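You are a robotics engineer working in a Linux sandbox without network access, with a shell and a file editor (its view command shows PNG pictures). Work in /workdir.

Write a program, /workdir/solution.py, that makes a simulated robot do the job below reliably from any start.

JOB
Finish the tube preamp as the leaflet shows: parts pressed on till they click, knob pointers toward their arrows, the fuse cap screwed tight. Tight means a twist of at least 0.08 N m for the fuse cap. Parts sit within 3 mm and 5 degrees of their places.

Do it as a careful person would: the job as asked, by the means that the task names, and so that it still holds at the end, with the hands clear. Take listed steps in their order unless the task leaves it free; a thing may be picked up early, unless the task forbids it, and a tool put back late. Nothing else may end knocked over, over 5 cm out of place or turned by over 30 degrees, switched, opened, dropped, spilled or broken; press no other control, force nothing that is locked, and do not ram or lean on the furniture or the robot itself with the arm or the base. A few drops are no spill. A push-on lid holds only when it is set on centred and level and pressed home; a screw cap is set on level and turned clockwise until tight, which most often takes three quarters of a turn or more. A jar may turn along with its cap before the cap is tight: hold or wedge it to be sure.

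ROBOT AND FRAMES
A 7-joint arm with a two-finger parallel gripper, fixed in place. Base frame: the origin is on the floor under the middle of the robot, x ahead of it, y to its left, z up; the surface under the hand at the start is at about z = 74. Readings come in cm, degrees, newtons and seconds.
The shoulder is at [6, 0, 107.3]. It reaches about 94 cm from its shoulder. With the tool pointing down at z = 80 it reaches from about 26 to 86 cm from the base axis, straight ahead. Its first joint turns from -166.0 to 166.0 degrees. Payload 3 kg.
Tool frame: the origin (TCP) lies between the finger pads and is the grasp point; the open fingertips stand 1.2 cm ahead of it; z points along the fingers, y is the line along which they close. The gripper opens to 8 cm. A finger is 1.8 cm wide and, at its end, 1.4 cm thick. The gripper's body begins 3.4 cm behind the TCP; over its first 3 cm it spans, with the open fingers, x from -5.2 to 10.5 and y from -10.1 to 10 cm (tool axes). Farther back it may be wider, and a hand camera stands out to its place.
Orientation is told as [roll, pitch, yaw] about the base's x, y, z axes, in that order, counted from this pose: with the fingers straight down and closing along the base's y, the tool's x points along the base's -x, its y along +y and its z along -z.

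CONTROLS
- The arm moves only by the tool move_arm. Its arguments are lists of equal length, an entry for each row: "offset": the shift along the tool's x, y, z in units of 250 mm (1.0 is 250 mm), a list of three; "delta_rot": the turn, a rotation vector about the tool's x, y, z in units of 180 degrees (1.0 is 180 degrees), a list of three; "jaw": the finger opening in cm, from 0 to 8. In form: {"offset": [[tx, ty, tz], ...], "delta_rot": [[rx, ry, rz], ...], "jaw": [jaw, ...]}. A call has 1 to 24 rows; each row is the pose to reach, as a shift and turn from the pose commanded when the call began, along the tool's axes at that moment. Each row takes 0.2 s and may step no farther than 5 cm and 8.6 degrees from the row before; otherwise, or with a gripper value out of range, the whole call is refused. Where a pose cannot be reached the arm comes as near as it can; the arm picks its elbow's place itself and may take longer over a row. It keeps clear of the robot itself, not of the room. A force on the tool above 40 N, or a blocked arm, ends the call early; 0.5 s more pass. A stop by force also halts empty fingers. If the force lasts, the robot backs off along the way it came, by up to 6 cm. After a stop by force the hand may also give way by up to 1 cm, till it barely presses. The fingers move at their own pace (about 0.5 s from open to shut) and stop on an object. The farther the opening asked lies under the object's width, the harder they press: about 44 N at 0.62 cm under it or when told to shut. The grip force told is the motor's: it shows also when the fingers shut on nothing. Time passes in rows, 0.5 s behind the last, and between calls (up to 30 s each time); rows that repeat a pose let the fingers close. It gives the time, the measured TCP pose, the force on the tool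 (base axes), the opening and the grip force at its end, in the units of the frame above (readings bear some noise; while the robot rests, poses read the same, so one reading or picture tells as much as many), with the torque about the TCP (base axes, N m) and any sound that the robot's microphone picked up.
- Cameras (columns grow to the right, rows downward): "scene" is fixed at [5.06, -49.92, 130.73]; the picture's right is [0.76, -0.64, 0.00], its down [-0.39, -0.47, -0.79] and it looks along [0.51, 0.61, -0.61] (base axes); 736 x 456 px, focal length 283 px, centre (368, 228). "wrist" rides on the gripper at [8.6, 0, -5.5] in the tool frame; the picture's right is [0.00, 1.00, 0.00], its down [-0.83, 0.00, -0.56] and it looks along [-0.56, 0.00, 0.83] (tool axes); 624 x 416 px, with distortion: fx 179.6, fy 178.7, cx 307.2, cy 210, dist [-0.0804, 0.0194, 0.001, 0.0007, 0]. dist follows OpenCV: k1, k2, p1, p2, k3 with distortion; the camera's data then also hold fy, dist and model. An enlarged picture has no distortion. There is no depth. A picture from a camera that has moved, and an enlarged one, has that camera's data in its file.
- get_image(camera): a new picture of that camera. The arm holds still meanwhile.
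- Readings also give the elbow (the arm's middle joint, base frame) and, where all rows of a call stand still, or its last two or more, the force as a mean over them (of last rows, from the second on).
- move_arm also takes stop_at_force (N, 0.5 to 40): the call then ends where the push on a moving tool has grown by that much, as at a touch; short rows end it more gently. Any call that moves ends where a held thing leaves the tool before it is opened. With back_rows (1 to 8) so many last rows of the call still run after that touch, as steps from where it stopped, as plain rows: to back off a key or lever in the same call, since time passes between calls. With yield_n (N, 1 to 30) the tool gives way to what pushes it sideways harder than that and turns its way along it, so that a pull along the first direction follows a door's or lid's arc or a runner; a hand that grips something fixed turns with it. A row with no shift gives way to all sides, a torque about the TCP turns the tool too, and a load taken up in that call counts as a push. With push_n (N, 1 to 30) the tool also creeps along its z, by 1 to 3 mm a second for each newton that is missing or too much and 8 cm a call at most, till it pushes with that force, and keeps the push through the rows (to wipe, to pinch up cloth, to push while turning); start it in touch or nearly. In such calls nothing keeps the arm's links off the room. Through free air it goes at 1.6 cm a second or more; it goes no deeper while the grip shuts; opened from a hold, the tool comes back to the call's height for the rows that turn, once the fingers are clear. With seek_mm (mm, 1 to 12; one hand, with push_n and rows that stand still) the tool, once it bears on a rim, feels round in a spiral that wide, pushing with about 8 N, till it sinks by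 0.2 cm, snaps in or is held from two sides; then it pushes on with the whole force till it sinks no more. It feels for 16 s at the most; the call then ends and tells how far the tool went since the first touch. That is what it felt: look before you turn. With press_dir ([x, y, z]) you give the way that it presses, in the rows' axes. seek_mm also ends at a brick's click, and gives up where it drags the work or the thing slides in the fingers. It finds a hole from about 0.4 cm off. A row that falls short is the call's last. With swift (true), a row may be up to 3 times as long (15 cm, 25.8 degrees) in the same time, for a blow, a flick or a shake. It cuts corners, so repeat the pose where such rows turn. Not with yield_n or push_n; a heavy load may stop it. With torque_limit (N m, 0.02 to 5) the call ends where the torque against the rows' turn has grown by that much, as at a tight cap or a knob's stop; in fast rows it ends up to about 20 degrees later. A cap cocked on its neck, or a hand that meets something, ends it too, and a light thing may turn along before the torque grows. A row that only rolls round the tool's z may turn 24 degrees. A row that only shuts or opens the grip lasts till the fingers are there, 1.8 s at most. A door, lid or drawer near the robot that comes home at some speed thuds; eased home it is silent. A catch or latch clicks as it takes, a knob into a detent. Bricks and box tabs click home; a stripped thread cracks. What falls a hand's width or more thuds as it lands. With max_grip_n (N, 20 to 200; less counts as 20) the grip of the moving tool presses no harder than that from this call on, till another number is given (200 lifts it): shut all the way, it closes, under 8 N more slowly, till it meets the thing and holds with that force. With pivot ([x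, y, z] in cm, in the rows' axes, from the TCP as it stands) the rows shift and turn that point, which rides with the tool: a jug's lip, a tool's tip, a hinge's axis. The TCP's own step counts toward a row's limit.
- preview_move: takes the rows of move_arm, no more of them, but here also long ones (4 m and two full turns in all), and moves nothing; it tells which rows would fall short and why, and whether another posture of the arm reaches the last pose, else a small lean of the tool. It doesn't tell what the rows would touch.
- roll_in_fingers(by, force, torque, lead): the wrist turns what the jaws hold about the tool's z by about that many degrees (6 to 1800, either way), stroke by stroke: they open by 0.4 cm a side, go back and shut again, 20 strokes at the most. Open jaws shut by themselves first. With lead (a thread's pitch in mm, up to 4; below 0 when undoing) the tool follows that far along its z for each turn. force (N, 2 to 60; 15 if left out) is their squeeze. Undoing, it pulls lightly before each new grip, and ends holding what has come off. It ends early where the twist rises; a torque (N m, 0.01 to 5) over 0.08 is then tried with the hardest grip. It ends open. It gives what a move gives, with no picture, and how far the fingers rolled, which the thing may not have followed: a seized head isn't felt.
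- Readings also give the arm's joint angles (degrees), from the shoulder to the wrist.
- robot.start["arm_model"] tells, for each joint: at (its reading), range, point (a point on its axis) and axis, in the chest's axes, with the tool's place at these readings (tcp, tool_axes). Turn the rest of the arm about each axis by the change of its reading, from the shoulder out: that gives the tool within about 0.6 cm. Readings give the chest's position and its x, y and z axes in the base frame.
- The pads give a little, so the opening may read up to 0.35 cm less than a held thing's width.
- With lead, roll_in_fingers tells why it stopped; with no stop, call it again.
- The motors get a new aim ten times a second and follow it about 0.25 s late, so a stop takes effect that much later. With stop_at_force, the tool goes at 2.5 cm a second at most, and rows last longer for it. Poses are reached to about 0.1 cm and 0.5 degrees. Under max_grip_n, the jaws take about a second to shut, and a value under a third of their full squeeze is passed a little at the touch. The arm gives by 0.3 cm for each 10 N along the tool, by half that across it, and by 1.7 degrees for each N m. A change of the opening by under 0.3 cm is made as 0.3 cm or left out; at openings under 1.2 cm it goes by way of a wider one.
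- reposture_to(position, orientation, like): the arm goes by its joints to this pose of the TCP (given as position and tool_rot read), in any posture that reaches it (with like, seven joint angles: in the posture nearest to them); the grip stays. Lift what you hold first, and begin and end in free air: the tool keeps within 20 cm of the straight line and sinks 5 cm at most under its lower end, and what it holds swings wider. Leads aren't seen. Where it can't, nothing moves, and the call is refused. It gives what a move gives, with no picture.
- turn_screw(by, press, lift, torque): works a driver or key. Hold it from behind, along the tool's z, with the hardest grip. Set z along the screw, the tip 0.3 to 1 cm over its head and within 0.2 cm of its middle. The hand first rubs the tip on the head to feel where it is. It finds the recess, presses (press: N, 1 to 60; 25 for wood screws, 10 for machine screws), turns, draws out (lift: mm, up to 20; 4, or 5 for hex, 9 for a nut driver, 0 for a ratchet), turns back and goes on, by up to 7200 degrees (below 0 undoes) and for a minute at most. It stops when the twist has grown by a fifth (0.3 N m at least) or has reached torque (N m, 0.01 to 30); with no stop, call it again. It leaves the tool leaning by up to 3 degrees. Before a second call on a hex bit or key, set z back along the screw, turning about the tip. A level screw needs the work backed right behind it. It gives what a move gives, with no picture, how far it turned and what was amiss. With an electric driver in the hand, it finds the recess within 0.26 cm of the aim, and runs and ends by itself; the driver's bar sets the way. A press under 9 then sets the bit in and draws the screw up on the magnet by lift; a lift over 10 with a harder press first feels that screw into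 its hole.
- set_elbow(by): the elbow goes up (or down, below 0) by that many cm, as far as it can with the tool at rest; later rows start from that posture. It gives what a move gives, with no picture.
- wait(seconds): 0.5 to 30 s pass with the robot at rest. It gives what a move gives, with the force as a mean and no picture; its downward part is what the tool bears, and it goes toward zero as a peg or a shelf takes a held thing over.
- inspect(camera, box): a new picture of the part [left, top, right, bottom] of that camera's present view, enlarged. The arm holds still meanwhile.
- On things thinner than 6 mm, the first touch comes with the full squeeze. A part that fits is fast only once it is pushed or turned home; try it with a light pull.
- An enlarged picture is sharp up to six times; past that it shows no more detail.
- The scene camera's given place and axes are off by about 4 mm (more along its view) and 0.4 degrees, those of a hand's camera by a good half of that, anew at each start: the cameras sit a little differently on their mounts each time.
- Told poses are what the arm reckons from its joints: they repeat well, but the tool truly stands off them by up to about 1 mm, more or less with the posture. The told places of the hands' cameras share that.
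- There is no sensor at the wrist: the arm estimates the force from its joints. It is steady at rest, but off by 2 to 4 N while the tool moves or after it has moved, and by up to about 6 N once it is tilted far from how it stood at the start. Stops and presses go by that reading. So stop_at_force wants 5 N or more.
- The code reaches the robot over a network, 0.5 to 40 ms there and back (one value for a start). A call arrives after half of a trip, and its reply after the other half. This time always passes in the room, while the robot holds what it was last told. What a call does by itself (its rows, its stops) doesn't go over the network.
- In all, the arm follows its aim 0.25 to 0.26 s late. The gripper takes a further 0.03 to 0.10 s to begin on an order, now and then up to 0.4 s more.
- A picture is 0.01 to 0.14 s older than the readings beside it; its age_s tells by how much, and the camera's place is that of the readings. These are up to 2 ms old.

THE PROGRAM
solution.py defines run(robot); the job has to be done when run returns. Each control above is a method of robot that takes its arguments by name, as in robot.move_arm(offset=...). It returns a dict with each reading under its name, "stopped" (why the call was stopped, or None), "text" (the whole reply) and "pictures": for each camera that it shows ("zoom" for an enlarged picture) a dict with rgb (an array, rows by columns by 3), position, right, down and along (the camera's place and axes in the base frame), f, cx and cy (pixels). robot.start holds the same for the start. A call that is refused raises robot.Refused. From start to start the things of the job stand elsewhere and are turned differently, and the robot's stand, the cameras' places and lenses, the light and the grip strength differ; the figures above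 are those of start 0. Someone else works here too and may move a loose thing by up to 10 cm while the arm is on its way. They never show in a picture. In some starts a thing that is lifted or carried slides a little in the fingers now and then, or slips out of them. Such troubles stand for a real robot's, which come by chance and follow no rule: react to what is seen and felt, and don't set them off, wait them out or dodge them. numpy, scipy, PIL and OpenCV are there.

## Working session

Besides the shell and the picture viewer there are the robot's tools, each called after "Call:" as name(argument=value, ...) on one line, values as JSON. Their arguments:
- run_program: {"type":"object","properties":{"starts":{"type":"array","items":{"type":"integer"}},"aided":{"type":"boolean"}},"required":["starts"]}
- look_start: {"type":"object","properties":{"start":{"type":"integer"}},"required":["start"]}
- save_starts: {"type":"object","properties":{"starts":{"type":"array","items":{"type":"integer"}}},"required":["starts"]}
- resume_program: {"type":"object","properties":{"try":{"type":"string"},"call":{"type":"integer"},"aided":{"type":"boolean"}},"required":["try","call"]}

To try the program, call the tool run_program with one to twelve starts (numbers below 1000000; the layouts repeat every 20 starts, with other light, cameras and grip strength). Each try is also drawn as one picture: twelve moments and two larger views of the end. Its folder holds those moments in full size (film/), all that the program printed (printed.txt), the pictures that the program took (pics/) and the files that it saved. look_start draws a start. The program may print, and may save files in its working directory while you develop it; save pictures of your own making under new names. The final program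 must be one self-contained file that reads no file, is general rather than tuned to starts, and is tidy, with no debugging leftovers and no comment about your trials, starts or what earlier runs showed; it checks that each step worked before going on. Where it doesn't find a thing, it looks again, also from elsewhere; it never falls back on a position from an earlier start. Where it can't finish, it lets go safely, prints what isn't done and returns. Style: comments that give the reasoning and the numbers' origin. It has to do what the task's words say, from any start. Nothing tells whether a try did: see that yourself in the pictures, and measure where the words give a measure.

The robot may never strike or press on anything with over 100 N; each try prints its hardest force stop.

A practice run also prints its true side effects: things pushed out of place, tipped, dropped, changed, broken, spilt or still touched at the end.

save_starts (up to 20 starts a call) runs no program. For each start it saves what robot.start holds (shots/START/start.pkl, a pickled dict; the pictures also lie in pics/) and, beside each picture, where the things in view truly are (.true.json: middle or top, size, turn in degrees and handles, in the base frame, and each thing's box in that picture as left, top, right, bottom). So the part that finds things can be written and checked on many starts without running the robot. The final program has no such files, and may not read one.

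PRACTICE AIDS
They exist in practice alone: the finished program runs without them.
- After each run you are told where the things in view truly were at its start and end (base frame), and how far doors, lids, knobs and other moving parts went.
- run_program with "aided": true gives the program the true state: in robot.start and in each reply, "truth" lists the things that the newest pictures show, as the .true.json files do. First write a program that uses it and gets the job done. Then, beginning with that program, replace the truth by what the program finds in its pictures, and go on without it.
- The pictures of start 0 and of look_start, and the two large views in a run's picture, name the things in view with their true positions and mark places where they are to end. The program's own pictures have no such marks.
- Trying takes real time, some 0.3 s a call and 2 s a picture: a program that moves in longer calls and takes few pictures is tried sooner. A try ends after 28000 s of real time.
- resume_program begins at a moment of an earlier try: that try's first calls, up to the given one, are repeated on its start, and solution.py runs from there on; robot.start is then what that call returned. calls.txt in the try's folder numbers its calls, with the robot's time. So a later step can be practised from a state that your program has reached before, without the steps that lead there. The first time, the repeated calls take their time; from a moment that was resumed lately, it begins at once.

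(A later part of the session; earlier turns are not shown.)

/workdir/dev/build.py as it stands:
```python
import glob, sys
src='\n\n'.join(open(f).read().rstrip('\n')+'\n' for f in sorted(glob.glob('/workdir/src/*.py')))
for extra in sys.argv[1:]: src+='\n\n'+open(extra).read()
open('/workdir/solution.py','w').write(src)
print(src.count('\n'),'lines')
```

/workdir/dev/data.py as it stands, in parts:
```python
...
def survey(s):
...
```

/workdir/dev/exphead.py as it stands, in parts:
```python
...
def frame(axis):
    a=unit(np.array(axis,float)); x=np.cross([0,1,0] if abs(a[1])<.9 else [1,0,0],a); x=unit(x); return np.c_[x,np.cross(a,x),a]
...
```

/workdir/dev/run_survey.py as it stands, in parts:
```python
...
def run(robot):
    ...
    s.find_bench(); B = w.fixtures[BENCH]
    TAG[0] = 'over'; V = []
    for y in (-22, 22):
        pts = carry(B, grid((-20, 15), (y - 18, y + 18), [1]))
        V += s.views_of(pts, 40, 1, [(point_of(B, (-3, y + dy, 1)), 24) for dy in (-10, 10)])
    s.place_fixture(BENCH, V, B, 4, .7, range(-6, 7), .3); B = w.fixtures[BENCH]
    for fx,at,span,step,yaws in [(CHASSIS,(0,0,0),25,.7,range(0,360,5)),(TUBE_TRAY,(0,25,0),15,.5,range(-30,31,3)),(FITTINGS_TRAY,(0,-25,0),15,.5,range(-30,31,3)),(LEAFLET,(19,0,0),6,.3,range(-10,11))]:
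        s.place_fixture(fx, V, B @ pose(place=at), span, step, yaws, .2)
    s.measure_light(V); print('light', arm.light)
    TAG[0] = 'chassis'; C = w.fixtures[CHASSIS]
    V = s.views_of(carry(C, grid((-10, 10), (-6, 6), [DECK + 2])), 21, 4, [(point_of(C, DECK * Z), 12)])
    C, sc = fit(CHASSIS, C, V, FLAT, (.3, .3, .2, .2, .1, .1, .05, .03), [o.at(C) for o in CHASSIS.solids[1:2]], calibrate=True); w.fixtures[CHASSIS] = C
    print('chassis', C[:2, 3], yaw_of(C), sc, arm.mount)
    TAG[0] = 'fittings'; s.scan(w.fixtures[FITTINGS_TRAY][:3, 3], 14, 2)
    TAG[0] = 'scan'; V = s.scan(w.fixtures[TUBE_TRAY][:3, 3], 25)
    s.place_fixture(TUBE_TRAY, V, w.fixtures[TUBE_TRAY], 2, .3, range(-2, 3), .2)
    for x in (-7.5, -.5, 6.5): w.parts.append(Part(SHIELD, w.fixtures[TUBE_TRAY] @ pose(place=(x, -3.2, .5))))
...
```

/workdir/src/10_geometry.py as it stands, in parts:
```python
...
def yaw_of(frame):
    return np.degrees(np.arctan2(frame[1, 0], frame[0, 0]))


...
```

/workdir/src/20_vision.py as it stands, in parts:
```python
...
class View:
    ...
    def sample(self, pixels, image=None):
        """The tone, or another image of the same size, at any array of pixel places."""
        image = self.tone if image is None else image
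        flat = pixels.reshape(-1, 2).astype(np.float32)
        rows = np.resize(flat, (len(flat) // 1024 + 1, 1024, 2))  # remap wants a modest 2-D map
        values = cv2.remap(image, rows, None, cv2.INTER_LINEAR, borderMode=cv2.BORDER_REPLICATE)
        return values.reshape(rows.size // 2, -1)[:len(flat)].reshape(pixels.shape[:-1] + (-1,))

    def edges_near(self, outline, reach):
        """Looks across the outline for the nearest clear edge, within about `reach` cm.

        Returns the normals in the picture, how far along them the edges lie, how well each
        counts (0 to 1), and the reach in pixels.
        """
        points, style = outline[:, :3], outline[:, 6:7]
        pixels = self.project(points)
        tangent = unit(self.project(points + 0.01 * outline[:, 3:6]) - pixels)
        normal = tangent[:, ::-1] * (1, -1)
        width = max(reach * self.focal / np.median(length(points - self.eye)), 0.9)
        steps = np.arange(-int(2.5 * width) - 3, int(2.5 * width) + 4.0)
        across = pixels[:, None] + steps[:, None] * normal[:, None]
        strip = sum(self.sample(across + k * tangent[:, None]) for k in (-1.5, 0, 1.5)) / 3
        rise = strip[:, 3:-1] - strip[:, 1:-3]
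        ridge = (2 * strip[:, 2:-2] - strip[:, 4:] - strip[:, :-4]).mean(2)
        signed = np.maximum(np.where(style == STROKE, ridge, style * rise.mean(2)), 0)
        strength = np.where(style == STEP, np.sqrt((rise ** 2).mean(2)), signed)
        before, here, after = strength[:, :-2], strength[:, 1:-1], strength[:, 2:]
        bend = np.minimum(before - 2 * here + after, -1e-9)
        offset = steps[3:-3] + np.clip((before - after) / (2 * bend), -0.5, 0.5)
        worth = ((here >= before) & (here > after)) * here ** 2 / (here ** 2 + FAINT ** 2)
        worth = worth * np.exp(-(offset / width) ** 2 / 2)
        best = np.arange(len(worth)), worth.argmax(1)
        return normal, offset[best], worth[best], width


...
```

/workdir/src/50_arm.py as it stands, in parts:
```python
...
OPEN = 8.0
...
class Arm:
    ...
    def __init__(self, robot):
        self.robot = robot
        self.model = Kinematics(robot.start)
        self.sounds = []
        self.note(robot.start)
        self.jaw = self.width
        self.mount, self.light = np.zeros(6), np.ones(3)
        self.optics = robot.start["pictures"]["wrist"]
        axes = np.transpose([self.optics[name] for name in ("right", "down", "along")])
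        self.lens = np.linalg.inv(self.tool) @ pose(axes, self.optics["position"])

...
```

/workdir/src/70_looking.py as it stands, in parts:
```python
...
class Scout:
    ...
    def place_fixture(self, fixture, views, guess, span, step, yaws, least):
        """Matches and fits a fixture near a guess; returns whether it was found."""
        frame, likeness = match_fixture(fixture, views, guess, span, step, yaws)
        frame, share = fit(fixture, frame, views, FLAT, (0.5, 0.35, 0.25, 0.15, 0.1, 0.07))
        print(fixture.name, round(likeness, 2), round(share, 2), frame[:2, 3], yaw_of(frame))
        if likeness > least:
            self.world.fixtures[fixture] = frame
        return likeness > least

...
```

View /tmp/a.png

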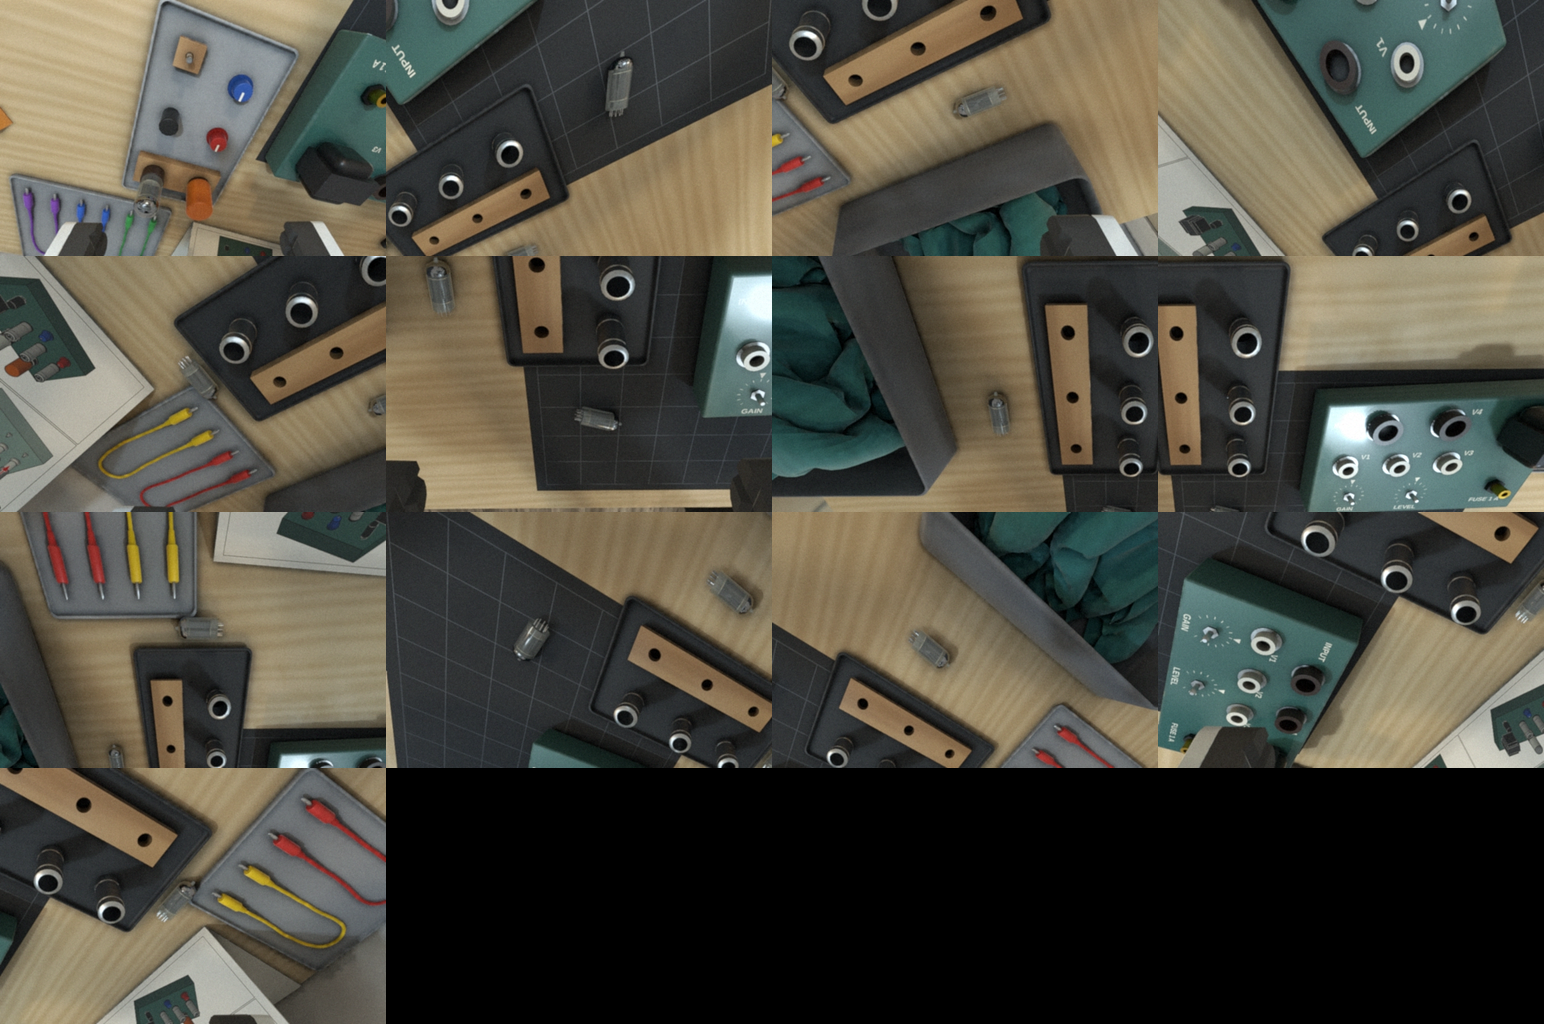

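View /tmp/b.png

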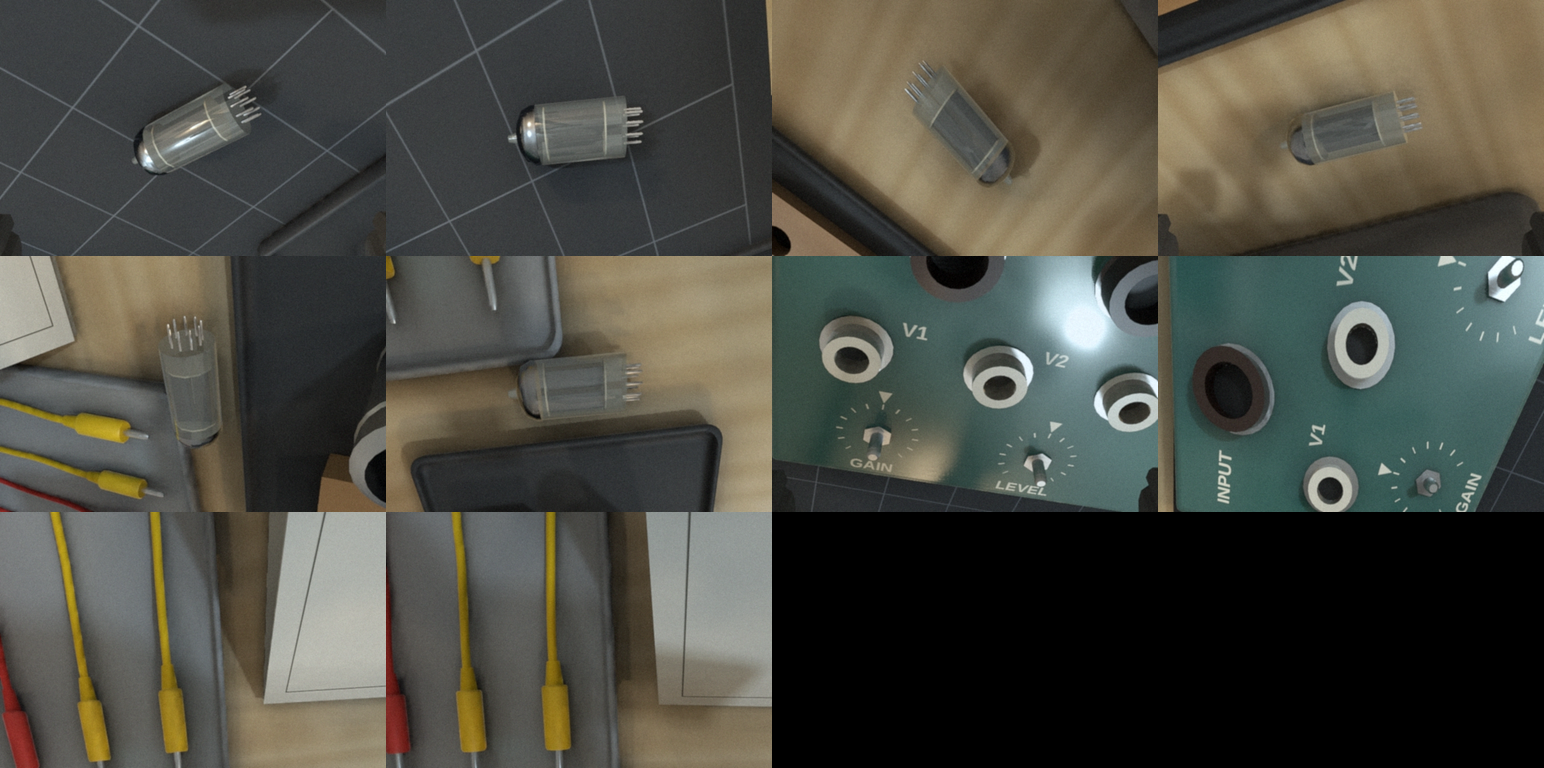

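```bash
cd /workdir; python3 dev/build.py dev/run_survey.py
```

```text
1195 lines
```

Call:
run_program(starts=[20,21,22,23,24,25,26,27,28,29], aided=true)

```text
start 20: the program crashed; ended at 56 s after 59 calls; force stops 0; side effects: none; picture: runs/019_start20/film.png
truly, at the start (base frame, cm): preamp chassis middle [54.7, 12.7, 78.9], turned -78.0 degrees; small tube middle [66.7, 29.7, 75.9], turned -108.0 degrees; small tube middle [69.3, 52.0, 75.1], turned 136.0 degrees; small tube middle [74.4, 35.0, 75.8], turned -29.0 degrees; tube shield middle [56.5, 34.8, 77.2], turned -90.0 degrees; tube shield middle [63.5, 34.8, 77.2], turned -90.0 degrees; tube shield middle [70.5, 34.8, 77.2], turned -90.0 degrees; large tube middle [71.5, -15.4, 78.9], turned -90.0 degrees; plug-in transformer middle [71.5, -8.8, 77.9], turned -90.0 degrees; gain knob middle [64.0, -8.8, 75.5], turned -90.0 degrees; level knob middle [57.0, -8.8, 75.5], turned -90.0 degrees; fuse cap middle [63.0, -15.4, 76.1], turned -90.0 degrees; tube tray middle [64.0, 38.0, 74.9], turned -90.0 degrees
truly, at the end (base frame, cm): preamp chassis middle [54.7, 12.7, 78.9], turned -78.0 degrees; small tube middle [66.7, 29.7, 75.9], turned -108.0 degrees; small tube middle [69.3, 52.0, 75.1], turned 136.0 degrees; small tube middle [74.4, 35.0, 75.8], turned -29.0 degrees; tube shield middle [56.5, 34.8, 77.2], turned -90.0 degrees; tube shield middle [63.5, 34.8, 77.2], turned -90.0 degrees; tube shield middle [70.5, 34.8, 77.2], turned -90.0 degrees; large tube middle [71.5, -15.4, 78.9], turned -90.0 degrees; plug-in transformer middle [71.5, -8.8, 77.9], turned -90.0 degrees; gain knob middle [64.0, -8.8, 75.5], turned -90.0 degrees; level knob middle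 [57.0, -8.8, 75.5], turned -90.0 degrees; fuse cap middle [63.0, -15.4, 76.1], turned -90.0 degrees; tube tray middle [64.0, 38.0, 74.9], turned -90.0 degrees; yellow plug middle [83.7, 40.0, 75.1], turned -90.0 degrees; yellow plug middle [83.7, 44.0, 75.1], turned -90.0 degrees; red plug middle [83.7, 48.0, 75.1], turned -90.0 degrees
bench 0.66 0.38 [63.62 12.9 ] -0.45029873537627346
chassis 0.53 0.79 [54.62 12.75] -78.21209604513076
tube tray 0.85 0.55 [63.91 38.17] -0.39618734209378
fittings tray 0.73 0.46 [ 63.96 -11.6 ] -2.424051399188962
leaflet 0.86 0.92 [81.88 13.95] -2.1538754446355677
light [1.01 1.07 1.13]
chassis [54.71 12.72] -78.2833070617511 0.8075116779076547 [ 0.1  -0.   -0.1   0.04 -0.03 -0.02]
tube tray 0.87 0.42 [64.1  38.11] 0.035817894970637656
Traceback (most recent call last):
  File "solution.py", line 1188, in run
    found = spot_parts(SMALL_TUBE, V, w.fixtures[TUBE_TRAY][:3, 3], 26, w.solids(), 8)
  File "solution.py", line 721, in spot_parts
    scores = spotter.score(*[trial.reshape(-1, 3) for trial in trials]).reshape(100, -1)
             ~~~~~~~~~~~~~^^^^^^^^^^^^^^^^^^^^^^^^^^^^^^^^^^^^^^^^^^^^^
  File "solution.py", line 663, in score
    found = view.sample(np.stack([pixels.real, pixels.imag], -1), field)
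  File "solution.py", line 243, in sample
    return values.reshape(rows.size // 2, -1)[:len(flat)].reshape(pixels.shape[:-1] + (-1,))
           ~~~~~~~~~~~~~~~~~~~~~~~~~~~~~~~~~~~~~~~~~~~~~~~~~~~~~~^^^^^^^^^^^^^^^^^^^^^^^^^^^
ValueError: cannot reshape array of size 0 into shape (0,32,newaxis)

start 21: the program crashed; ended at 1 s after 1 calls; force stops 0; side effects: none; picture: runs/019_start21/film.png
truly, at the start (base frame, cm): preamp chassis middle [38.4, 48.2, 78.9], turned -43.0 degrees; small tube middle [12.6, 56.1, 75.1], turned -153.0 degrees; small tube middle [14.3, 78.9, 75.1], turned -48.0 degrees; small tube middle [36.3, 81.6, 75.0], turned 44.0 degrees; tube shield middle [22.4, 64.6, 77.2], turned -45.0 degrees; tube shield middle [27.4, 69.5, 77.2], turned -45.0 degrees; tube shield middle [32.3, 74.5, 77.2], turned -45.0 degrees; large tube middle [68.5, 39.7, 78.9], turned -45.0 degrees; plug-in transformer middle [63.8, 44.3, 77.9], turned -45.0 degrees; gain knob middle [58.5, 39.0, 75.5], turned -45.0 degrees; level knob middle [53.6, 34.1, 75.5], turned -45.0 degrees; fuse cap middle [62.5, 33.7, 76.1], turned -45.0 degrees; tube tray middle [25.4, 72.1, 74.9], turned -45.0 degrees
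truly, at the end (base frame, cm): preamp chassis middle [38.4, 48.2, 78.9], turned -43.0 degrees; small tube middle [12.6, 56.1, 75.1], turned -153.0 degrees; small tube middle [14.3, 78.9, 75.1], turned -48.0 degrees; small tube middle [36.3, 81.6, 75.0], turned 44.0 degrees; tube shield middle [22.4, 64.6, 77.2], turned -45.0 degrees; tube shield middle [27.4, 69.5, 77.2], turned -45.0 degrees; tube shield middle [32.3, 74.5, 77.2], turned -45.0 degrees; large tube middle [68.5, 39.7, 78.9], turned -45.0 degrees; plug-in transformer middle [63.8, 44.3, 77.9], turned -45.0 degrees; gain knob middle [58.5, 39.0, 75.5], turned -45.0 degrees; level knob middle [53.6, 34.1, 75.5], turned -45.0 degrees; fuse cap middle [62.5, 33.7, 76.1], turned -45.0 degrees; tube tray middle [25.4, 72.1, 74.9], turned -45.0 degrees
Traceback (most recent call last):
  File "solution.py", line 1175, in run
    V += s.views_of(pts, 40, 1, [(point_of(B, (-3, y + dy, 1)), 24) for dy in (-10, 10)])
         ~~~~~~~~~~^^^^^^^^^^^^^^^^^^^^^^^^^^^^^^^^^^^^^^^^^^^^^^^^^^^^^^^^^^^^^^^^^^^^^^
  File "solution.py", line 1106, in views_of
    self.travel(tool, joints)
    ~~~~~~~~~~~^^^^^^^^^^^^^^
  File "solution.py", line 1097, in travel
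    arm.follow(across)
    ~~~~~~~~~~^^^^^^^^
  File "solution.py", line 884, in follow
    self.note(self.robot.move_arm(**self.rows(rows), **options))
              ~~~~~~~~~~~~~~~~~~~^^^^^^^^^^^^^^^^^^^^^^^^^^^^^^
Refused: 8.01 is not a number from 0 to 8

start 22: the program crashed; ended at 67 s after 62 calls; force stops 0; side effects: none; picture: runs/019_start22/film.png
truly, at the start (base frame, cm): preamp chassis middle [55.7, 15.6, 78.9], turned 162.0 degrees; small tube middle [59.1, 27.8, 75.1], turned -121.0 degrees; small tube middle [77.1, 44.5, 76.0], turned 2.0 degrees; small tube middle [70.2, 52.9, 75.0], turned 119.0 degrees; tube shield middle [56.5, 39.8, 77.2], turned -90.0 degrees; tube shield middle [63.5, 39.8, 77.2], turned -90.0 degrees; tube shield middle [70.5, 39.8, 77.2], turned -90.0 degrees; large tube middle [70.1, -10.5, 78.9], turned -92.0 degrees; plug-in transformer middle [70.3, -3.9, 77.9], turned -92.0 degrees; gain knob middle [62.8, -3.6, 75.5], turned -92.0 degrees; level knob middle [55.8, -3.4, 75.5], turned -92.0 degrees; fuse cap middle [61.6, -10.2, 76.1], turned -92.0 degrees; fittings tray middle [62.7, -6.8, 74.9], turned -92.0 degrees; orange polishing cloth middle [66.1, -38.4, 75.7], its own corners [[59.7, -32.3, 74.1], [57.1, -39.9, 74.6], [74.2, -40.6, 74.1], [70.6, -29.4, 74.1]], 26% lying open
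truly, at the end (base frame, cm): preamp chassis middle [55.7, 15.6, 78.9], turned 162.0 degrees; fuse middle [54.1, -9.9, 76.1], turned -92.0 degrees; small tube middle [59.1, 27.8, 75.1], turned -121.0 degrees; small tube middle [77.1, 44.5, 76.0], turned 2.0 degrees; small tube middle [70.2, 52.9, 75.0], turned 119.0 degrees; tube shield middle [56.5, 39.8, 77.2], turned -90.0 degrees; tube shield middle [63.5, 39.8, 77.2], turned -90.0 degrees; tube shield middle [70.5, 39.8, 77.2], turned -90.0 degrees; large tube middle [70.1, -10.5, 78.9], turned -92.0 degrees; plug-in transformer middle [70.3, -3.9, 77.9], turned -92.0 degrees; gain knob middle [62.8, -3.6, 75.5], turned -92.0 degrees; level knob middle [55.8, -3.4, 75.5], turned -92.0 degrees; fuse cap middle [61.6, -10.2, 76.1], turned -92.0 degrees; tube tray middle [64.0, 43.0, 74.9], turned -90.0 degrees; yellow plug middle [83.7, 45.0, 75.1], turned -90.0 degrees; yellow plug middle [83.7, 49.0, 75.1], turned -90.0 degrees
bench 0.68 0.47 [64.09 18.2 ] 0.11486047122966608
chassis 0.51 0.48 [55.88 15.68] 161.97212724615812
tube tray 0.88 0.62 [64.09 43.14] 0.0273950071452451
fittings tray 0.7 0.53 [62.87 -6.64] -1.6845555959664402
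leaflet 0.71 0.7 [82.28 17.64] 0.8522199287692839
light [1.04 1.07 1.1 ]
chassis [55.73 15.59] 162.21845043672113 0.7893449105737159 [-0.21 -0.16 -0.01  0.04 -0.05 -0.06]
tube tray 0.89 0.45 [64.06 43.02] -0.35120666838771153
Traceback (most recent call last):
  File "solution.py", line 1188, in run
    found = spot_parts(SMALL_TUBE, V, w.fixtures[TUBE_TRAY][:3, 3], 26, w.solids(), 8)
  File "solution.py", line 721, in spot_parts
    scores = spotter.score(*[trial.reshape(-1, 3) for trial in trials]).reshape(100, -1)
             ~~~~~~~~~~~~~^^^^^^^^^^^^^^^^^^^^^^^^^^^^^^^^^^^^^^^^^^^^^
  File "solution.py", line 663, in score
    found = view.sample(np.stack([pixels.real, pixels.imag], -1), field)
  File "solution.py", line 243, in sample
    return values.reshape(rows.size // 2, -1)[:len(flat)].reshape(pixels.shape[:-1] + (-1,))
           ~~~~~~~~~~~~~~~~~~~~~~~~~~~~~~~~~~~~~~~~~~~~~~~~~~~~~~^^^^^^^^^^^^^^^^^^^^^^^^^^^
ValueError: cannot reshape array of size 0 into shape (0,32,newaxis)

start 23: the program crashed; ended at 73 s after 63 calls; force stops 0; side effects: none; picture: runs/019_start23/film.png
truly, at the start (base frame, cm): preamp chassis middle [55.7, 9.7, 78.9], turned -95.0 degrees; small tube middle [72.5, 28.9, 75.5], turned 170.0 degrees; small tube middle [63.5, 36.5, 77.8], turned -90.0 degrees; small tube middle [76.4, 23.2, 75.1], turned -101.0 degrees; tube shield middle [56.5, 29.8, 77.2], turned -90.0 degrees; tube shield middle [63.5, 29.8, 77.2], turned -90.0 degrees; tube shield middle [70.3, 29.8, 77.2], turned -89.0 degrees; large tube middle [71.6, -19.9, 78.9], turned -92.0 degrees; plug-in transformer middle [71.8, -13.3, 77.9], turned -92.0 degrees; gain knob middle [64.3, -13.1, 75.5], turned -92.0 degrees; level knob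 middle [57.3, -12.9, 75.5], turned -92.0 degrees; fuse cap middle [63.1, -19.6, 76.1], turned -92.0 degrees; fittings tray middle [64.2, -16.3, 74.9], turned -92.0 degrees
truly, at the end (base frame, cm): preamp chassis middle [55.7, 9.7, 78.9], turned -95.0 degrees; small tube middle [72.5, 28.9, 75.5], turned 170.0 degrees; small tube middle [63.5, 36.5, 77.8], turned -90.0 degrees; small tube middle [76.4, 23.2, 75.1], turned -101.0 degrees; tube shield middle [56.5, 29.8, 77.2], turned -90.0 degrees; tube shield middle [63.5, 29.8, 77.2], turned -90.0 degrees; tube shield middle [70.3, 29.8, 77.2], turned -89.0 degrees; large tube middle [71.6, -19.9, 78.9], turned -92.0 degrees; plug-in transformer middle [71.8, -13.3, 77.9], turned -92.0 degrees; gain knob middle [64.3, -13.1, 75.5], turned -92.0 degrees; level knob middle [57.3, -12.9, 75.5], turned -92.0 degrees; fuse cap middle [63.1, -19.6, 76.1], turned -92.0 degrees; tube tray middle [64.0, 33.0, 74.9], turned -90.0 degrees; yellow plug middle [83.7, 35.0, 75.1], turned -90.0 degrees; yellow plug middle [83.7, 39.0, 75.1], turned -90.0 degrees; red plug middle [83.7, 43.0, 75.1], turned -90.0 degrees
bench 0.67 0.39 [63.64  8.04] 0.04202801174131267
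chassis 0.6 0.44 [55.34  9.75] -95.46884228139504
tube tray 0.85 0.54 [63.63 32.75] -0.00726231912818436
fittings tray 0.7 0.52 [ 63.86 -15.9 ] -0.4652370955834996
leaflet 0.71 0.82 [80.68  8.36] 2.1470174926230396
light [0.97 0.96 0.97]
chassis [55.61  9.72] -94.7526906266861 0.7925933281386923 [-0.02  0.17  0.1   0.02  0.14  0.14]
tube tray 0.88 0.48 [64.03 33.1 ] 0.2916483408321341
Traceback (most recent call last):
  File "solution.py", line 1188, in run
    found = spot_parts(SMALL_TUBE, V, w.fixtures[TUBE_TRAY][:3, 3], 26, w.solids(), 8)
  File "solution.py", line 724, in spot_parts
    scores = spotter.score(middles, axes)
  File "solution.py", line 663, in score
    found = view.sample(np.stack([pixels.real, pixels.imag], -1), field)
  File "solution.py", line 243, in sample
    return values.reshape(rows.size // 2, -1)[:len(flat)].reshape(pixels.shape[:-1] + (-1,))
           ~~~~~~~~~~~~~~~~~~~~~~~~~~~~~~~~~~~~~~~~~~~~~~~~~~~~~~^^^^^^^^^^^^^^^^^^^^^^^^^^^
ValueError: cannot reshape array of size 0 into shape (0,32,newaxis)

start 24: the program crashed; ended at 1 s after 1 calls; force stops 0; side effects: none; picture: runs/019_start24/film.png
truly, at the start (base frame, cm): preamp chassis middle [55.0, 43.3, 78.9], turned 58.0 degrees; small tube middle [44.7, 47.1, 75.1], turned -22.0 degrees; small tube middle [40.3, 76.7, 75.0], turned 51.0 degrees; small tube middle [49.7, 61.7, 75.1], turned -50.0 degrees; tube shield middle [33.0, 54.0, 77.2], turned -45.0 degrees; tube shield middle [38.0, 58.9, 77.2], turned -45.0 degrees; tube shield middle [42.9, 63.9, 77.2], turned -45.0 degrees; large tube middle [78.7, 30.1, 78.9], turned -42.0 degrees; plug-in transformer middle [73.8, 34.6, 77.9], turned -42.0 degrees; gain knob middle [68.8, 29.0,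 75.5], turned -42.0 degrees; level knob middle [64.1, 23.8, 75.5], turned -42.0 degrees; fuse cap middle [73.0, 23.8, 76.1], turned -42.0 degrees
truly, at the end (base frame, cm): preamp chassis middle [55.0, 43.3, 78.9], turned 58.0 degrees; small tube middle [44.7, 47.1, 75.1], turned -22.0 degrees; small tube middle [40.3, 76.7, 75.0], turned 51.0 degrees; small tube middle [49.7, 61.7, 75.1], turned -50.0 degrees; tube shield middle [33.0, 54.0, 77.2], turned -45.0 degrees; tube shield middle [38.0, 58.9, 77.2], turned -45.0 degrees; tube shield middle [42.9, 63.9, 77.2], turned -45.0 degrees; large tube middle [78.7, 30.1, 78.9], turned -42.0 degrees; plug-in transformer middle [73.8, 34.6, 77.9], turned -42.0 degrees; gain knob middle [68.8, 29.0, 75.5], turned -42.0 degrees; level knob middle [64.1, 23.8, 75.5], turned -42.0 degrees; fuse cap middle [73.0, 23.8, 76.1], turned -42.0 degrees
Traceback (most recent call last):
  File "solution.py", line 1175, in run
    V += s.views_of(pts, 40, 1, [(point_of(B, (-3, y + dy, 1)), 24) for dy in (-10, 10)])
         ~~~~~~~~~~^^^^^^^^^^^^^^^^^^^^^^^^^^^^^^^^^^^^^^^^^^^^^^^^^^^^^^^^^^^^^^^^^^^^^^
  File "solution.py", line 1106, in views_of
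    self.travel(tool, joints)
    ~~~~~~~~~~~^^^^^^^^^^^^^^
  File "solution.py", line 1096, in travel
    arm.move(top, 2.5)
    ~~~~~~~~^^^^^^^^^^
  File "solution.py", line 890, in move
    return self.follow(straight_line(self.tool, goal, step), **options)
           ~~~~~~~~~~~^^^^^^^^^^^^^^^^^^^^^^^^^^^^^^^^^^^^^^^^^^^^^^^^^
  File "solution.py", line 884, in follow
    self.note(self.robot.move_arm(**self.rows(rows), **options))
              ~~~~~~~~~~~~~~~~~~~^^^^^^^^^^^^^^^^^^^^^^^^^^^^^^
Refused: 8.02 is not a number from 0 to 8

start 25: the program ran to its end; ended at 132 s after 106 calls; force stops 0; side effects: none; picture: runs/019_start25/film.png
truly, at the start (base frame, cm): preamp chassis middle [63.8, 17.4, 78.9], turned 32.0 degrees; small tube middle [62.7, 47.5, 75.5], turned 0.0 degrees; small tube middle [85.3, 36.3, 76.1], turned 130.0 degrees; small tube middle [70.0, 32.7, 75.0], turned -82.0 degrees; tube shield middle [66.5, 39.8, 77.2], turned -90.0 degrees; tube shield middle [73.5, 39.8, 77.2], turned -90.0 degrees; tube shield middle [80.5, 39.8, 77.2], turned -90.0 degrees; large tube middle [80.5, -9.9, 78.9], turned -91.0 degrees; plug-in transformer middle [80.6, -3.3, 77.9], turned -91.0 degrees; gain knob middle [73.1, -3.1, 75.5], turned -91.0 degrees; level knob middle [66.1, -2.9, 75.5], turned -91.0 degrees; fuse cap middle [72.0, -9.7, 76.1], turned -91.0 degrees
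truly, at the end (base frame, cm): preamp chassis middle [63.8, 17.4, 78.9], turned 32.0 degrees; small tube middle [62.7, 47.5, 75.5], turned 0.0 degrees; small tube middle [85.3, 36.3, 76.1], turned 130.0 degrees; small tube middle [70.0, 32.7, 75.0], turned -82.0 degrees; tube shield middle [66.5, 39.8, 77.2], turned -90.0 degrees; tube shield middle [73.5, 39.8, 77.2], turned -90.0 degrees; tube shield middle [80.5, 39.8, 77.2], turned -90.0 degrees; large tube middle [80.5, -9.9, 78.9], turned -91.0 degrees; plug-in transformer middle [80.6, -3.3, 77.9], turned -91.0 degrees; gain knob middle [73.1, -3.1, 75.5], turned -91.0 degrees; level knob middle [66.1, -2.9, 75.5], turned -91.0 degrees; fuse cap middle [72.0, -9.7, 76.1], turned -91.0 degrees; yellow plug middle [93.7, 45.0, 75.1], turned -90.0 degrees; tube tray middle [74.0, 43.0, 74.9], turned -90.0 degrees; yellow plug middle [93.7, 49.0, 75.1], turned -90.0 degrees; red plug middle [93.7, 53.0, 75.1], turned -90.0 degrees
bench 0.65 0.47 [73.79 17.76] -0.6084601948374243
chassis 0.59 0.71 [63.88 17.36] 31.92370688147229
tube tray 0.86 0.69 [74.   42.87] 0.3218765243822925
fittings tray 0.72 0.58 [73.05 -6.41] -1.6077823213784443
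leaflet 0.77 0.92 [92.11 19.07] 1.3681630157511917
light [1.09 1.14 1.17]
chassis [63.83 17.45] 31.637849579771878 0.7747094497838356 [ 0.03 -0.01 -0.1   0.05 -0.02 -0.03]
tube tray 0.86 0.44 [73.93 43.12] 0.2566774173031971

start 26: the program crashed; ended at 1 s after 1 calls; force stops 0; side effects: none; picture: runs/019_start26/film.png
truly, at the start (base frame, cm): preamp chassis middle [66.0, -5.2, 78.9], turned -160.0 degrees; small tube middle [57.8, 21.5, 75.5], turned 0.0 degrees; small tube middle [78.7, 12.7, 75.8], turned -166.0 degrees; small tube middle [79.4, 25.1, 76.1], turned 71.0 degrees; tube shield middle [61.5, 14.8, 77.2], turned -90.0 degrees; tube shield middle [68.5, 14.8, 77.2], turned -90.0 degrees; tube shield middle [75.5, 14.8, 77.2], turned -90.0 degrees; large tube middle [76.1, -33.8, 78.9], turned -84.0 degrees; plug-in transformer middle [75.4, -27.2, 77.9], turned -84.0 degrees; gain knob middle [67.9, -28.0, 75.5], turned -84.0 degrees; level knob middle [61.0, -28.7, 75.5], turned -84.0 degrees; fuse cap middle [67.6, -34.6, 76.1], turned -84.0 degrees; fittings tray middle [68.3, -31.1, 74.9], turned -84.0 degrees
truly, at the end (base frame, cm): preamp chassis middle [66.0, -5.2, 78.9], turned -160.0 degrees; small tube middle [57.8, 21.5, 75.5], turned 0.0 degrees; small tube middle [78.7, 12.7, 75.8], turned -166.0 degrees; small tube middle [79.4, 25.1, 76.1], turned 71.0 degrees; tube shield middle [61.5, 14.8, 77.2], turned -90.0 degrees; tube shield middle [68.5, 14.8, 77.2], turned -90.0 degrees; tube shield middle [75.5, 14.8, 77.2], turned -90.0 degrees; large tube middle [76.1, -33.8, 78.9], turned -84.0 degrees; plug-in transformer middle [75.4, -27.2, 77.9], turned -84.0 degrees; gain knob middle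 [67.9, -28.0, 75.5], turned -84.0 degrees; level knob middle [61.0, -28.7, 75.5], turned -84.0 degrees; fuse cap middle [67.6, -34.6, 76.1], turned -84.0 degrees; fittings tray middle [68.3, -31.1, 74.9], turned -84.0 degrees
Traceback (most recent call last):
  File "solution.py", line 1175, in run
    V += s.views_of(pts, 40, 1, [(point_of(B, (-3, y + dy, 1)), 24) for dy in (-10, 10)])
         ~~~~~~~~~~^^^^^^^^^^^^^^^^^^^^^^^^^^^^^^^^^^^^^^^^^^^^^^^^^^^^^^^^^^^^^^^^^^^^^^
  File "solution.py", line 1106, in views_of
    self.travel(tool, joints)
    ~~~~~~~~~~~^^^^^^^^^^^^^^
  File "solution.py", line 1096, in travel
    arm.move(top, 2.5)
    ~~~~~~~~^^^^^^^^^^
  File "solution.py", line 890, in move
    return self.follow(straight_line(self.tool, goal, step), **options)
           ~~~~~~~~~~~^^^^^^^^^^^^^^^^^^^^^^^^^^^^^^^^^^^^^^^^^^^^^^^^^
  File "solution.py", line 884, in follow
    self.note(self.robot.move_arm(**self.rows(rows), **options))
              ~~~~~~~~~~~~~~~~~~~^^^^^^^^^^^^^^^^^^^^^^^^^^^^^^
Refused: 8.01 is not a number from 0 to 8

start 27: the program ran to its end; ended at 132 s after 107 calls; force stops 0; side effects: none; picture: runs/019_start27/film.png
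truly, at the start (base frame, cm): preamp chassis middle [66.3, 17.9, 78.9], turned -1.0 degrees; fuse middle [54.4, -10.1, 76.1], turned -91.0 degrees; small tube middle [56.5, 46.5, 77.8], turned -90.0 degrees; small tube middle [75.7, 37.3, 76.0], turned 101.0 degrees; small tube middle [65.5, 57.9, 75.1], turned 101.0 degrees; tube shield middle [56.5, 39.8, 77.2], turned -90.0 degrees; tube shield middle [63.5, 39.8, 77.2], turned -90.0 degrees; tube shield middle [70.5, 39.8, 77.2], turned -90.0 degrees; large tube middle [70.4, -10.4, 78.9], turned -91.0 degrees; plug-in transformer middle [70.6, -3.8, 77.9], turned -91.0 degrees; gain knob middle [63.1, -3.7, 75.5], turned -91.0 degrees; level knob middle [56.1, -3.6, 75.5], turned -91.0 degrees; fuse cap middle [61.9, -10.3, 76.1], turned -91.0 degrees; tube tray middle [64.0, 43.0, 74.9], turned -90.0 degrees
truly, at the end (base frame, cm): preamp chassis middle [66.3, 17.9, 78.9], turned -1.0 degrees; small tube middle [75.7, 37.3, 76.0], turned 101.0 degrees; tube shield middle [56.5, 39.8, 77.2], turned -90.0 degrees; tube shield middle [63.5, 39.8, 77.2], turned -90.0 degrees; tube shield middle [70.5, 39.8, 77.2], turned -90.0 degrees; large tube middle [70.4, -10.4, 78.9], turned -91.0 degrees; plug-in transformer middle [70.6, -3.8, 77.9], turned -91.0 degrees; gain knob middle [63.1, -3.7, 75.5], turned -91.0 degrees; level knob middle [56.1, -3.6, 75.5], turned -91.0 degrees; fuse cap middle [61.9, -10.3, 76.1], turned -91.0 degrees; yellow plug middle [83.7, 45.0, 75.1], turned -90.0 degrees; yellow plug middle [83.7, 49.0, 75.1], turned -90.0 degrees; red plug middle [83.7, 53.0, 75.1], turned -90.0 degrees; yellow patch lead middle [93.4, 47.0, 74.8]; narrow lead tray middle [91.0, 51.0, 74.4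], turned -90.0 degrees; red plug middle [83.7, 57.0, 75.1], turned -90.0 degrees
bench 0.66 0.48 [63.97 17.71] -0.31496933424578155
chassis 0.59 0.56 [66.47 17.67] -0.7564805179742465
tube tray 0.84 0.67 [64.06 42.91] -0.24578464261476315
fittings tray 0.69 0.5 [62.92 -7.14] -0.993974829276697
leaflet 0.31 0.5 [82.88 18.81] -3.2362891597855414
light [1.   1.03 1.08]
chassis [66.27 17.91] -0.6412161239157013 0.7613046918388026 [ 0.08  0.07 -0.03 -0.32 -0.21 -0.01]
tube tray 0.85 0.37 [63.95 43.03] 0.0823104355274538

start 28: the program ran to its end; ended at 137 s after 107 calls; force stops 0; side effects: none; picture: runs/019_start28/film.png
truly, at the start (base frame, cm): preamp chassis middle [59.2, 34.6, 78.9], turned -165.0 degrees; small tube middle [34.4, 47.6, 75.5], turned 50.0 degrees; small tube middle [38.1, 67.8, 75.1], turned -40.0 degrees; small tube middle [55.2, 50.3, 75.1], turned -78.0 degrees; tube shield middle [40.1, 46.9, 77.2], turned -45.0 degrees; tube shield middle [45.0, 51.8, 77.2], turned -45.0 degrees; tube shield middle [50.0, 56.8, 77.2], turned -45.0 degrees; large tube middle [84.8, 21.6, 78.9], turned -46.0 degrees; plug-in transformer middle [80.2, 26.4, 77.9], turned -46.0 degrees; gain knob middle [74.8, 21.1, 75.5], turned -46.0 degrees; level knob middle [69.8, 16.2, 75.5], turned -46.0 degrees; fuse cap middle [78.7, 15.7, 76.1], turned -46.0 degrees; tube tray middle [43.1, 54.4, 74.9], turned -45.0 degrees
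truly, at the end (base frame, cm): preamp chassis middle [59.2, 34.6, 78.9], turned -165.0 degrees; small tube middle [34.4, 47.6, 75.5], turned 50.0 degrees; small tube middle [38.1, 67.8, 75.1], turned -40.0 degrees; small tube middle [55.2, 50.3, 75.1], turned -78.0 degrees; tube shield middle [40.1, 46.9, 77.2], turned -45.0 degrees; tube shield middle [45.0, 51.8, 77.2], turned -45.0 degrees; tube shield middle [50.0, 56.8, 77.2], turned -45.0 degrees; plug-in transformer middle [80.2, 26.4, 77.9], turned -46.0 degrees; gain knob middle [74.8, 21.1, 75.5], turned -46.0 degrees; level knob middle [69.8, 16.2, 75.5], turned -46.0 degrees; fittings tray middle [77.1, 18.8, 74.9], turned -46.0 degrees; tube tray middle [43.1, 54.4, 74.9], turned -45.0 degrees; preamp leaflet middle [80.0, 57.6, 87.3], turned -48.0 degrees; green plug middle [93.1, 32.3, 75.1], turned -45.0 degrees; yellow plug middle [55.6, 69.8, 75.1], turned -45.0 degrees
bench 0.68 0.32 [60.7  36.61] 44.70210007437688
chassis 0.61 0.57 [59.15 34.65] -164.88545902815287
tube tray 0.87 0.65 [43.01 54.38] 45.10566655536553
fittings tray 0.72 0.53 [76.97 18.91] 44.265276192641046
leaflet 0.81 0.93 [72.9  51.22] 41.79817229670361
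light [1.09 1.14 1.2 ]
chassis [59.22 34.63] -164.74066734091681 0.7728079574693905 [-0.14  0.04 -0.22  0.09 -0.08 -0.09]
tube tray 0.89 0.45 [42.96 54.52] 45.03180924603701

start 29: the program crashed; ended at 55 s after 58 calls; force stops 0; side effects: none; picture: runs/019_start29/film.png
truly, at the start (base frame, cm): preamp chassis middle [56.8, 7.3, 78.9], turned -21.0 degrees; small tube middle [54.7, 39.5, 75.9], turned -90.0 degrees; small tube middle [58.1, 46.8, 75.1], turned -80.0 degrees; small tube middle [73.8, 39.1, 75.9], turned -117.0 degrees; tube shield middle [56.5, 29.8, 77.2], turned -90.0 degrees; tube shield middle [63.5, 29.8, 77.2], turned -90.0 degrees; tube shield middle [70.5, 29.8, 77.2], turned -90.0 degrees; large tube middle [70.9, -20.5, 78.9], turned -92.0 degrees; plug-in transformer middle [71.1, -13.9, 77.9], turned -92.0 degrees; gain knob middle [63.6, -13.7, 75.5], turned -92.0 degrees; level knob middle [56.6, -13.5, 75.5], turned -92.0 degrees; fuse cap middle [62.4, -20.3, 76.1], turned -92.0 degrees; fittings tray middle [63.5, -16.9, 74.9], turned -92.0 degrees
truly, at the end (base frame, cm): preamp chassis middle [56.8, 7.3, 78.9], turned -21.0 degrees; small tube middle [54.7, 39.5, 75.9], turned -90.0 degrees; small tube middle [58.1, 46.8, 75.1], turned -80.0 degrees; small tube middle [73.8, 39.1, 75.9], turned -117.0 degrees; tube shield middle [56.5, 29.8, 77.2], turned -90.0 degrees; tube shield middle [63.5, 29.8, 77.2], turned -90.0 degrees; tube shield middle [70.5, 29.8, 77.2], turned -90.0 degrees; large tube middle [70.9, -20.5, 78.9], turned -92.0 degrees; plug-in transformer middle [71.1, -13.9, 77.9], turned -92.0 degrees; gain knob middle [63.6, -13.7, 75.5], turned -92.0 degrees; level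 knob middle [56.6, -13.5, 75.5], turned -92.0 degrees; fuse cap middle [62.4, -20.3, 76.1], turned -92.0 degrees; tube tray middle [64.0, 33.0, 74.9], turned -90.0 degrees; yellow plug middle [83.7, 35.0, 75.1], turned -90.0 degrees; yellow plug middle [83.7, 39.0, 75.1], turned -90.0 degrees; red plug middle [83.7, 43.0, 75.1], turned -90.0 degrees
bench 0.64 0.32 [63.45  7.96] -0.5833428165106068
chassis 0.57 0.5 [56.84  7.18] -21.278622102600828
tube tray 0.85 0.45 [63.92 32.84] -0.6389314839966231
fittings tray 0.7 0.46 [ 63.42 -16.89] -2.0156336005157174
leaflet 0.81 0.83 [81.63  8.98] 2.6792242800368737
light [0.9  0.98 1.08]
chassis [56.84  7.24] -20.973817643918213 0.7288763355102899 [-0.04  0.1  -0.33  0.15  0.01 -0.02]
tube tray 0.86 0.36 [64.01 33.07] -0.6442713087282057
Traceback (most recent call last):
  File "solution.py", line 1188, in run
    found = spot_parts(SMALL_TUBE, V, w.fixtures[TUBE_TRAY][:3, 3], 26, w.solids(), 8)
  File "solution.py", line 721, in spot_parts
    scores = spotter.score(*[trial.reshape(-1, 3) for trial in trials]).reshape(100, -1)
             ~~~~~~~~~~~~~^^^^^^^^^^^^^^^^^^^^^^^^^^^^^^^^^^^^^^^^^^^^^
  File "solution.py", line 663, in score
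    found = view.sample(np.stack([pixels.real, pixels.imag], -1), field)
  File "solution.py", line 243, in sample
    return values.reshape(rows.size // 2, -1)[:len(flat)].reshape(pixels.shape[:-1] + (-1,))
           ~~~~~~~~~~~~~~~~~~~~~~~~~~~~~~~~~~~~~~~~~~~~~~~~~~~~~~^^^^^^^^^^^^^^^^^^^^^^^^^^^
ValueError: cannot reshape array of size 0 into shape (0,32,newaxis)
```

```bash
cd /workdir; python3 - <<'E'
import re
p='src/20_vision.py'; s=open(p).read()
old=s[s.index("        flat = pixels.reshape(-1, 2)"):s.index("    def edges_near")]
new='''        count = pixels.size // 2
        rows = np.zeros((count // 1024 + 1, 1024, 2), np.float32)  # remap wants a modest 2-D map
        rows.reshape(-1, 2)[:count] = pixels.reshape(-1, 2)
        values = cv2.remap(image, rows, None, cv2.INTER_LINEAR, borderMode=cv2.BORDER_REPLICATE)
        return values.reshape(-1, image.shape[2])[:count].reshape(*pixels.shape[:-1], image.shape[2])

'''
s=s.replace(old,new); open(p,'w').write(s)
p='src/50_arm.py'; s=open(p).read()
s=s.replace("self.jaw = self.width\n","self.jaw = OPEN\n"); open(p,'w').write(s)
p='src/70_looking.py'; s=open(p).read()
s=s.replace("        print(fixture.name, round(likeness, 2), round(share, 2), frame[:2, 3], yaw_of(frame))\n",""); open(p,'w').write(s)
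E
sed -i "s/; print('light', arm.light)//; /print('chassis'/d" dev/run_survey.py; python3 dev/build.py dev/run_survey.py
```

```text
1194 lines
```

Call:
run_program(starts=[20,22], aided=true)

```text
start 20: the program ran to its end; ended at 121 s after 103 calls; force stops 0; side effects: none; picture: runs/020_start20/film.png
truly, at the start (base frame, cm): preamp chassis middle [54.7, 12.7, 78.9], turned -78.0 degrees; small tube middle [66.7, 29.7, 75.9], turned -108.0 degrees; small tube middle [69.3, 52.0, 75.1], turned 136.0 degrees; small tube middle [74.4, 35.0, 75.8], turned -29.0 degrees; tube shield middle [56.5, 34.8, 77.2], turned -90.0 degrees; tube shield middle [63.5, 34.8, 77.2], turned -90.0 degrees; tube shield middle [70.5, 34.8, 77.2], turned -90.0 degrees; large tube middle [71.5, -15.4, 78.9], turned -90.0 degrees; plug-in transformer middle [71.5, -8.8, 77.9], turned -90.0 degrees; gain knob middle [64.0, -8.8, 75.5], turned -90.0 degrees; level knob middle [57.0, -8.8, 75.5], turned -90.0 degrees; fuse cap middle [63.0, -15.4, 76.1], turned -90.0 degrees; tube tray middle [64.0, 38.0, 74.9], turned -90.0 degrees
truly, at the end (base frame, cm): preamp chassis middle [54.7, 12.7, 78.9], turned -78.0 degrees; small tube middle [66.7, 29.7, 75.9], turned -108.0 degrees; small tube middle [69.3, 52.0, 75.1], turned 136.0 degrees; small tube middle [74.4, 35.0, 75.8], turned -29.0 degrees; tube shield middle [56.5, 34.8, 77.2], turned -90.0 degrees; tube shield middle [63.5, 34.8, 77.2], turned -90.0 degrees; tube shield middle [70.5, 34.8, 77.2], turned -90.0 degrees; large tube middle [71.5, -15.4, 78.9], turned -90.0 degrees; plug-in transformer middle [71.5, -8.8, 77.9], turned -90.0 degrees; gain knob middle [64.0, -8.8,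 75.5], turned -90.0 degrees; level knob middle [57.0, -8.8, 75.5], turned -90.0 degrees; fuse cap middle [63.0, -15.4, 76.1], turned -90.0 degrees; yellow plug middle [83.7, 40.0, 75.1], turned -90.0 degrees; yellow plug middle [83.7, 44.0, 75.1], turned -90.0 degrees; red plug middle [83.7, 48.0, 75.1], turned -90.0 degrees; yellow patch lead middle [93.4, 42.0, 74.8]

start 22: the program ran to its end; ended at 126 s after 107 calls; force stops 0; side effects: none; picture: runs/020_start22/film.png
truly, at the start (base frame, cm): preamp chassis middle [55.7, 15.6, 78.9], turned 162.0 degrees; small tube middle [59.1, 27.8, 75.1], turned -121.0 degrees; small tube middle [77.1, 44.5, 76.0], turned 2.0 degrees; small tube middle [70.2, 52.9, 75.0], turned 119.0 degrees; tube shield middle [56.5, 39.8, 77.2], turned -90.0 degrees; tube shield middle [63.5, 39.8, 77.2], turned -90.0 degrees; tube shield middle [70.5, 39.8, 77.2], turned -90.0 degrees; large tube middle [70.1, -10.5, 78.9], turned -92.0 degrees; plug-in transformer middle [70.3, -3.9, 77.9], turned -92.0 degrees; gain knob middle [62.8, -3.6, 75.5], turned -92.0 degrees; level knob middle [55.8, -3.4, 75.5], turned -92.0 degrees; fuse cap middle [61.6, -10.2, 76.1], turned -92.0 degrees; fittings tray middle [62.7, -6.8, 74.9], turned -92.0 degrees; orange polishing cloth middle [66.1, -38.4, 75.7], its own corners [[59.7, -32.3, 74.1], [57.1, -39.9, 74.6], [74.2, -40.6, 74.1], [70.6, -29.4, 74.1]], 26% lying open
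truly, at the end (base frame, cm): preamp chassis middle [55.7, 15.6, 78.9], turned 162.0 degrees; small tube middle [59.1, 27.8, 75.1], turned -121.0 degrees; small tube middle [77.1, 44.5, 76.0], turned 2.0 degrees; small tube middle [70.2, 52.9, 75.0], turned 119.0 degrees; tube shield middle [56.5, 39.8, 77.2], turned -90.0 degrees; tube shield middle [63.5, 39.8, 77.2], turned -90.0 degrees; tube shield middle [70.5, 39.8, 77.2], turned -90.0 degrees; plug-in transformer middle [70.3, -3.9, 77.9], turned -92.0 degrees; yellow plug middle [83.7, 45.0, 75.1], turned -90.0 degrees; yellow plug middle [83.7, 49.0, 75.1], turned -90.0 degrees; red plug middle [83.7, 53.0, 75.1], turned -90.0 degrees; red plug middle [83.7, 57.0, 75.1], turned -90.0 degrees; tube tray middle [64.0, 43.0, 74.9], turned -90.0 degrees; narrow lead tray middle [91.0, 51.0, 74.4], turned -90.0 degrees; yellow patch lead middle [93.4, 47.0, 74.8]; red patch lead middle [93.4, 55.0, 74.8]
```

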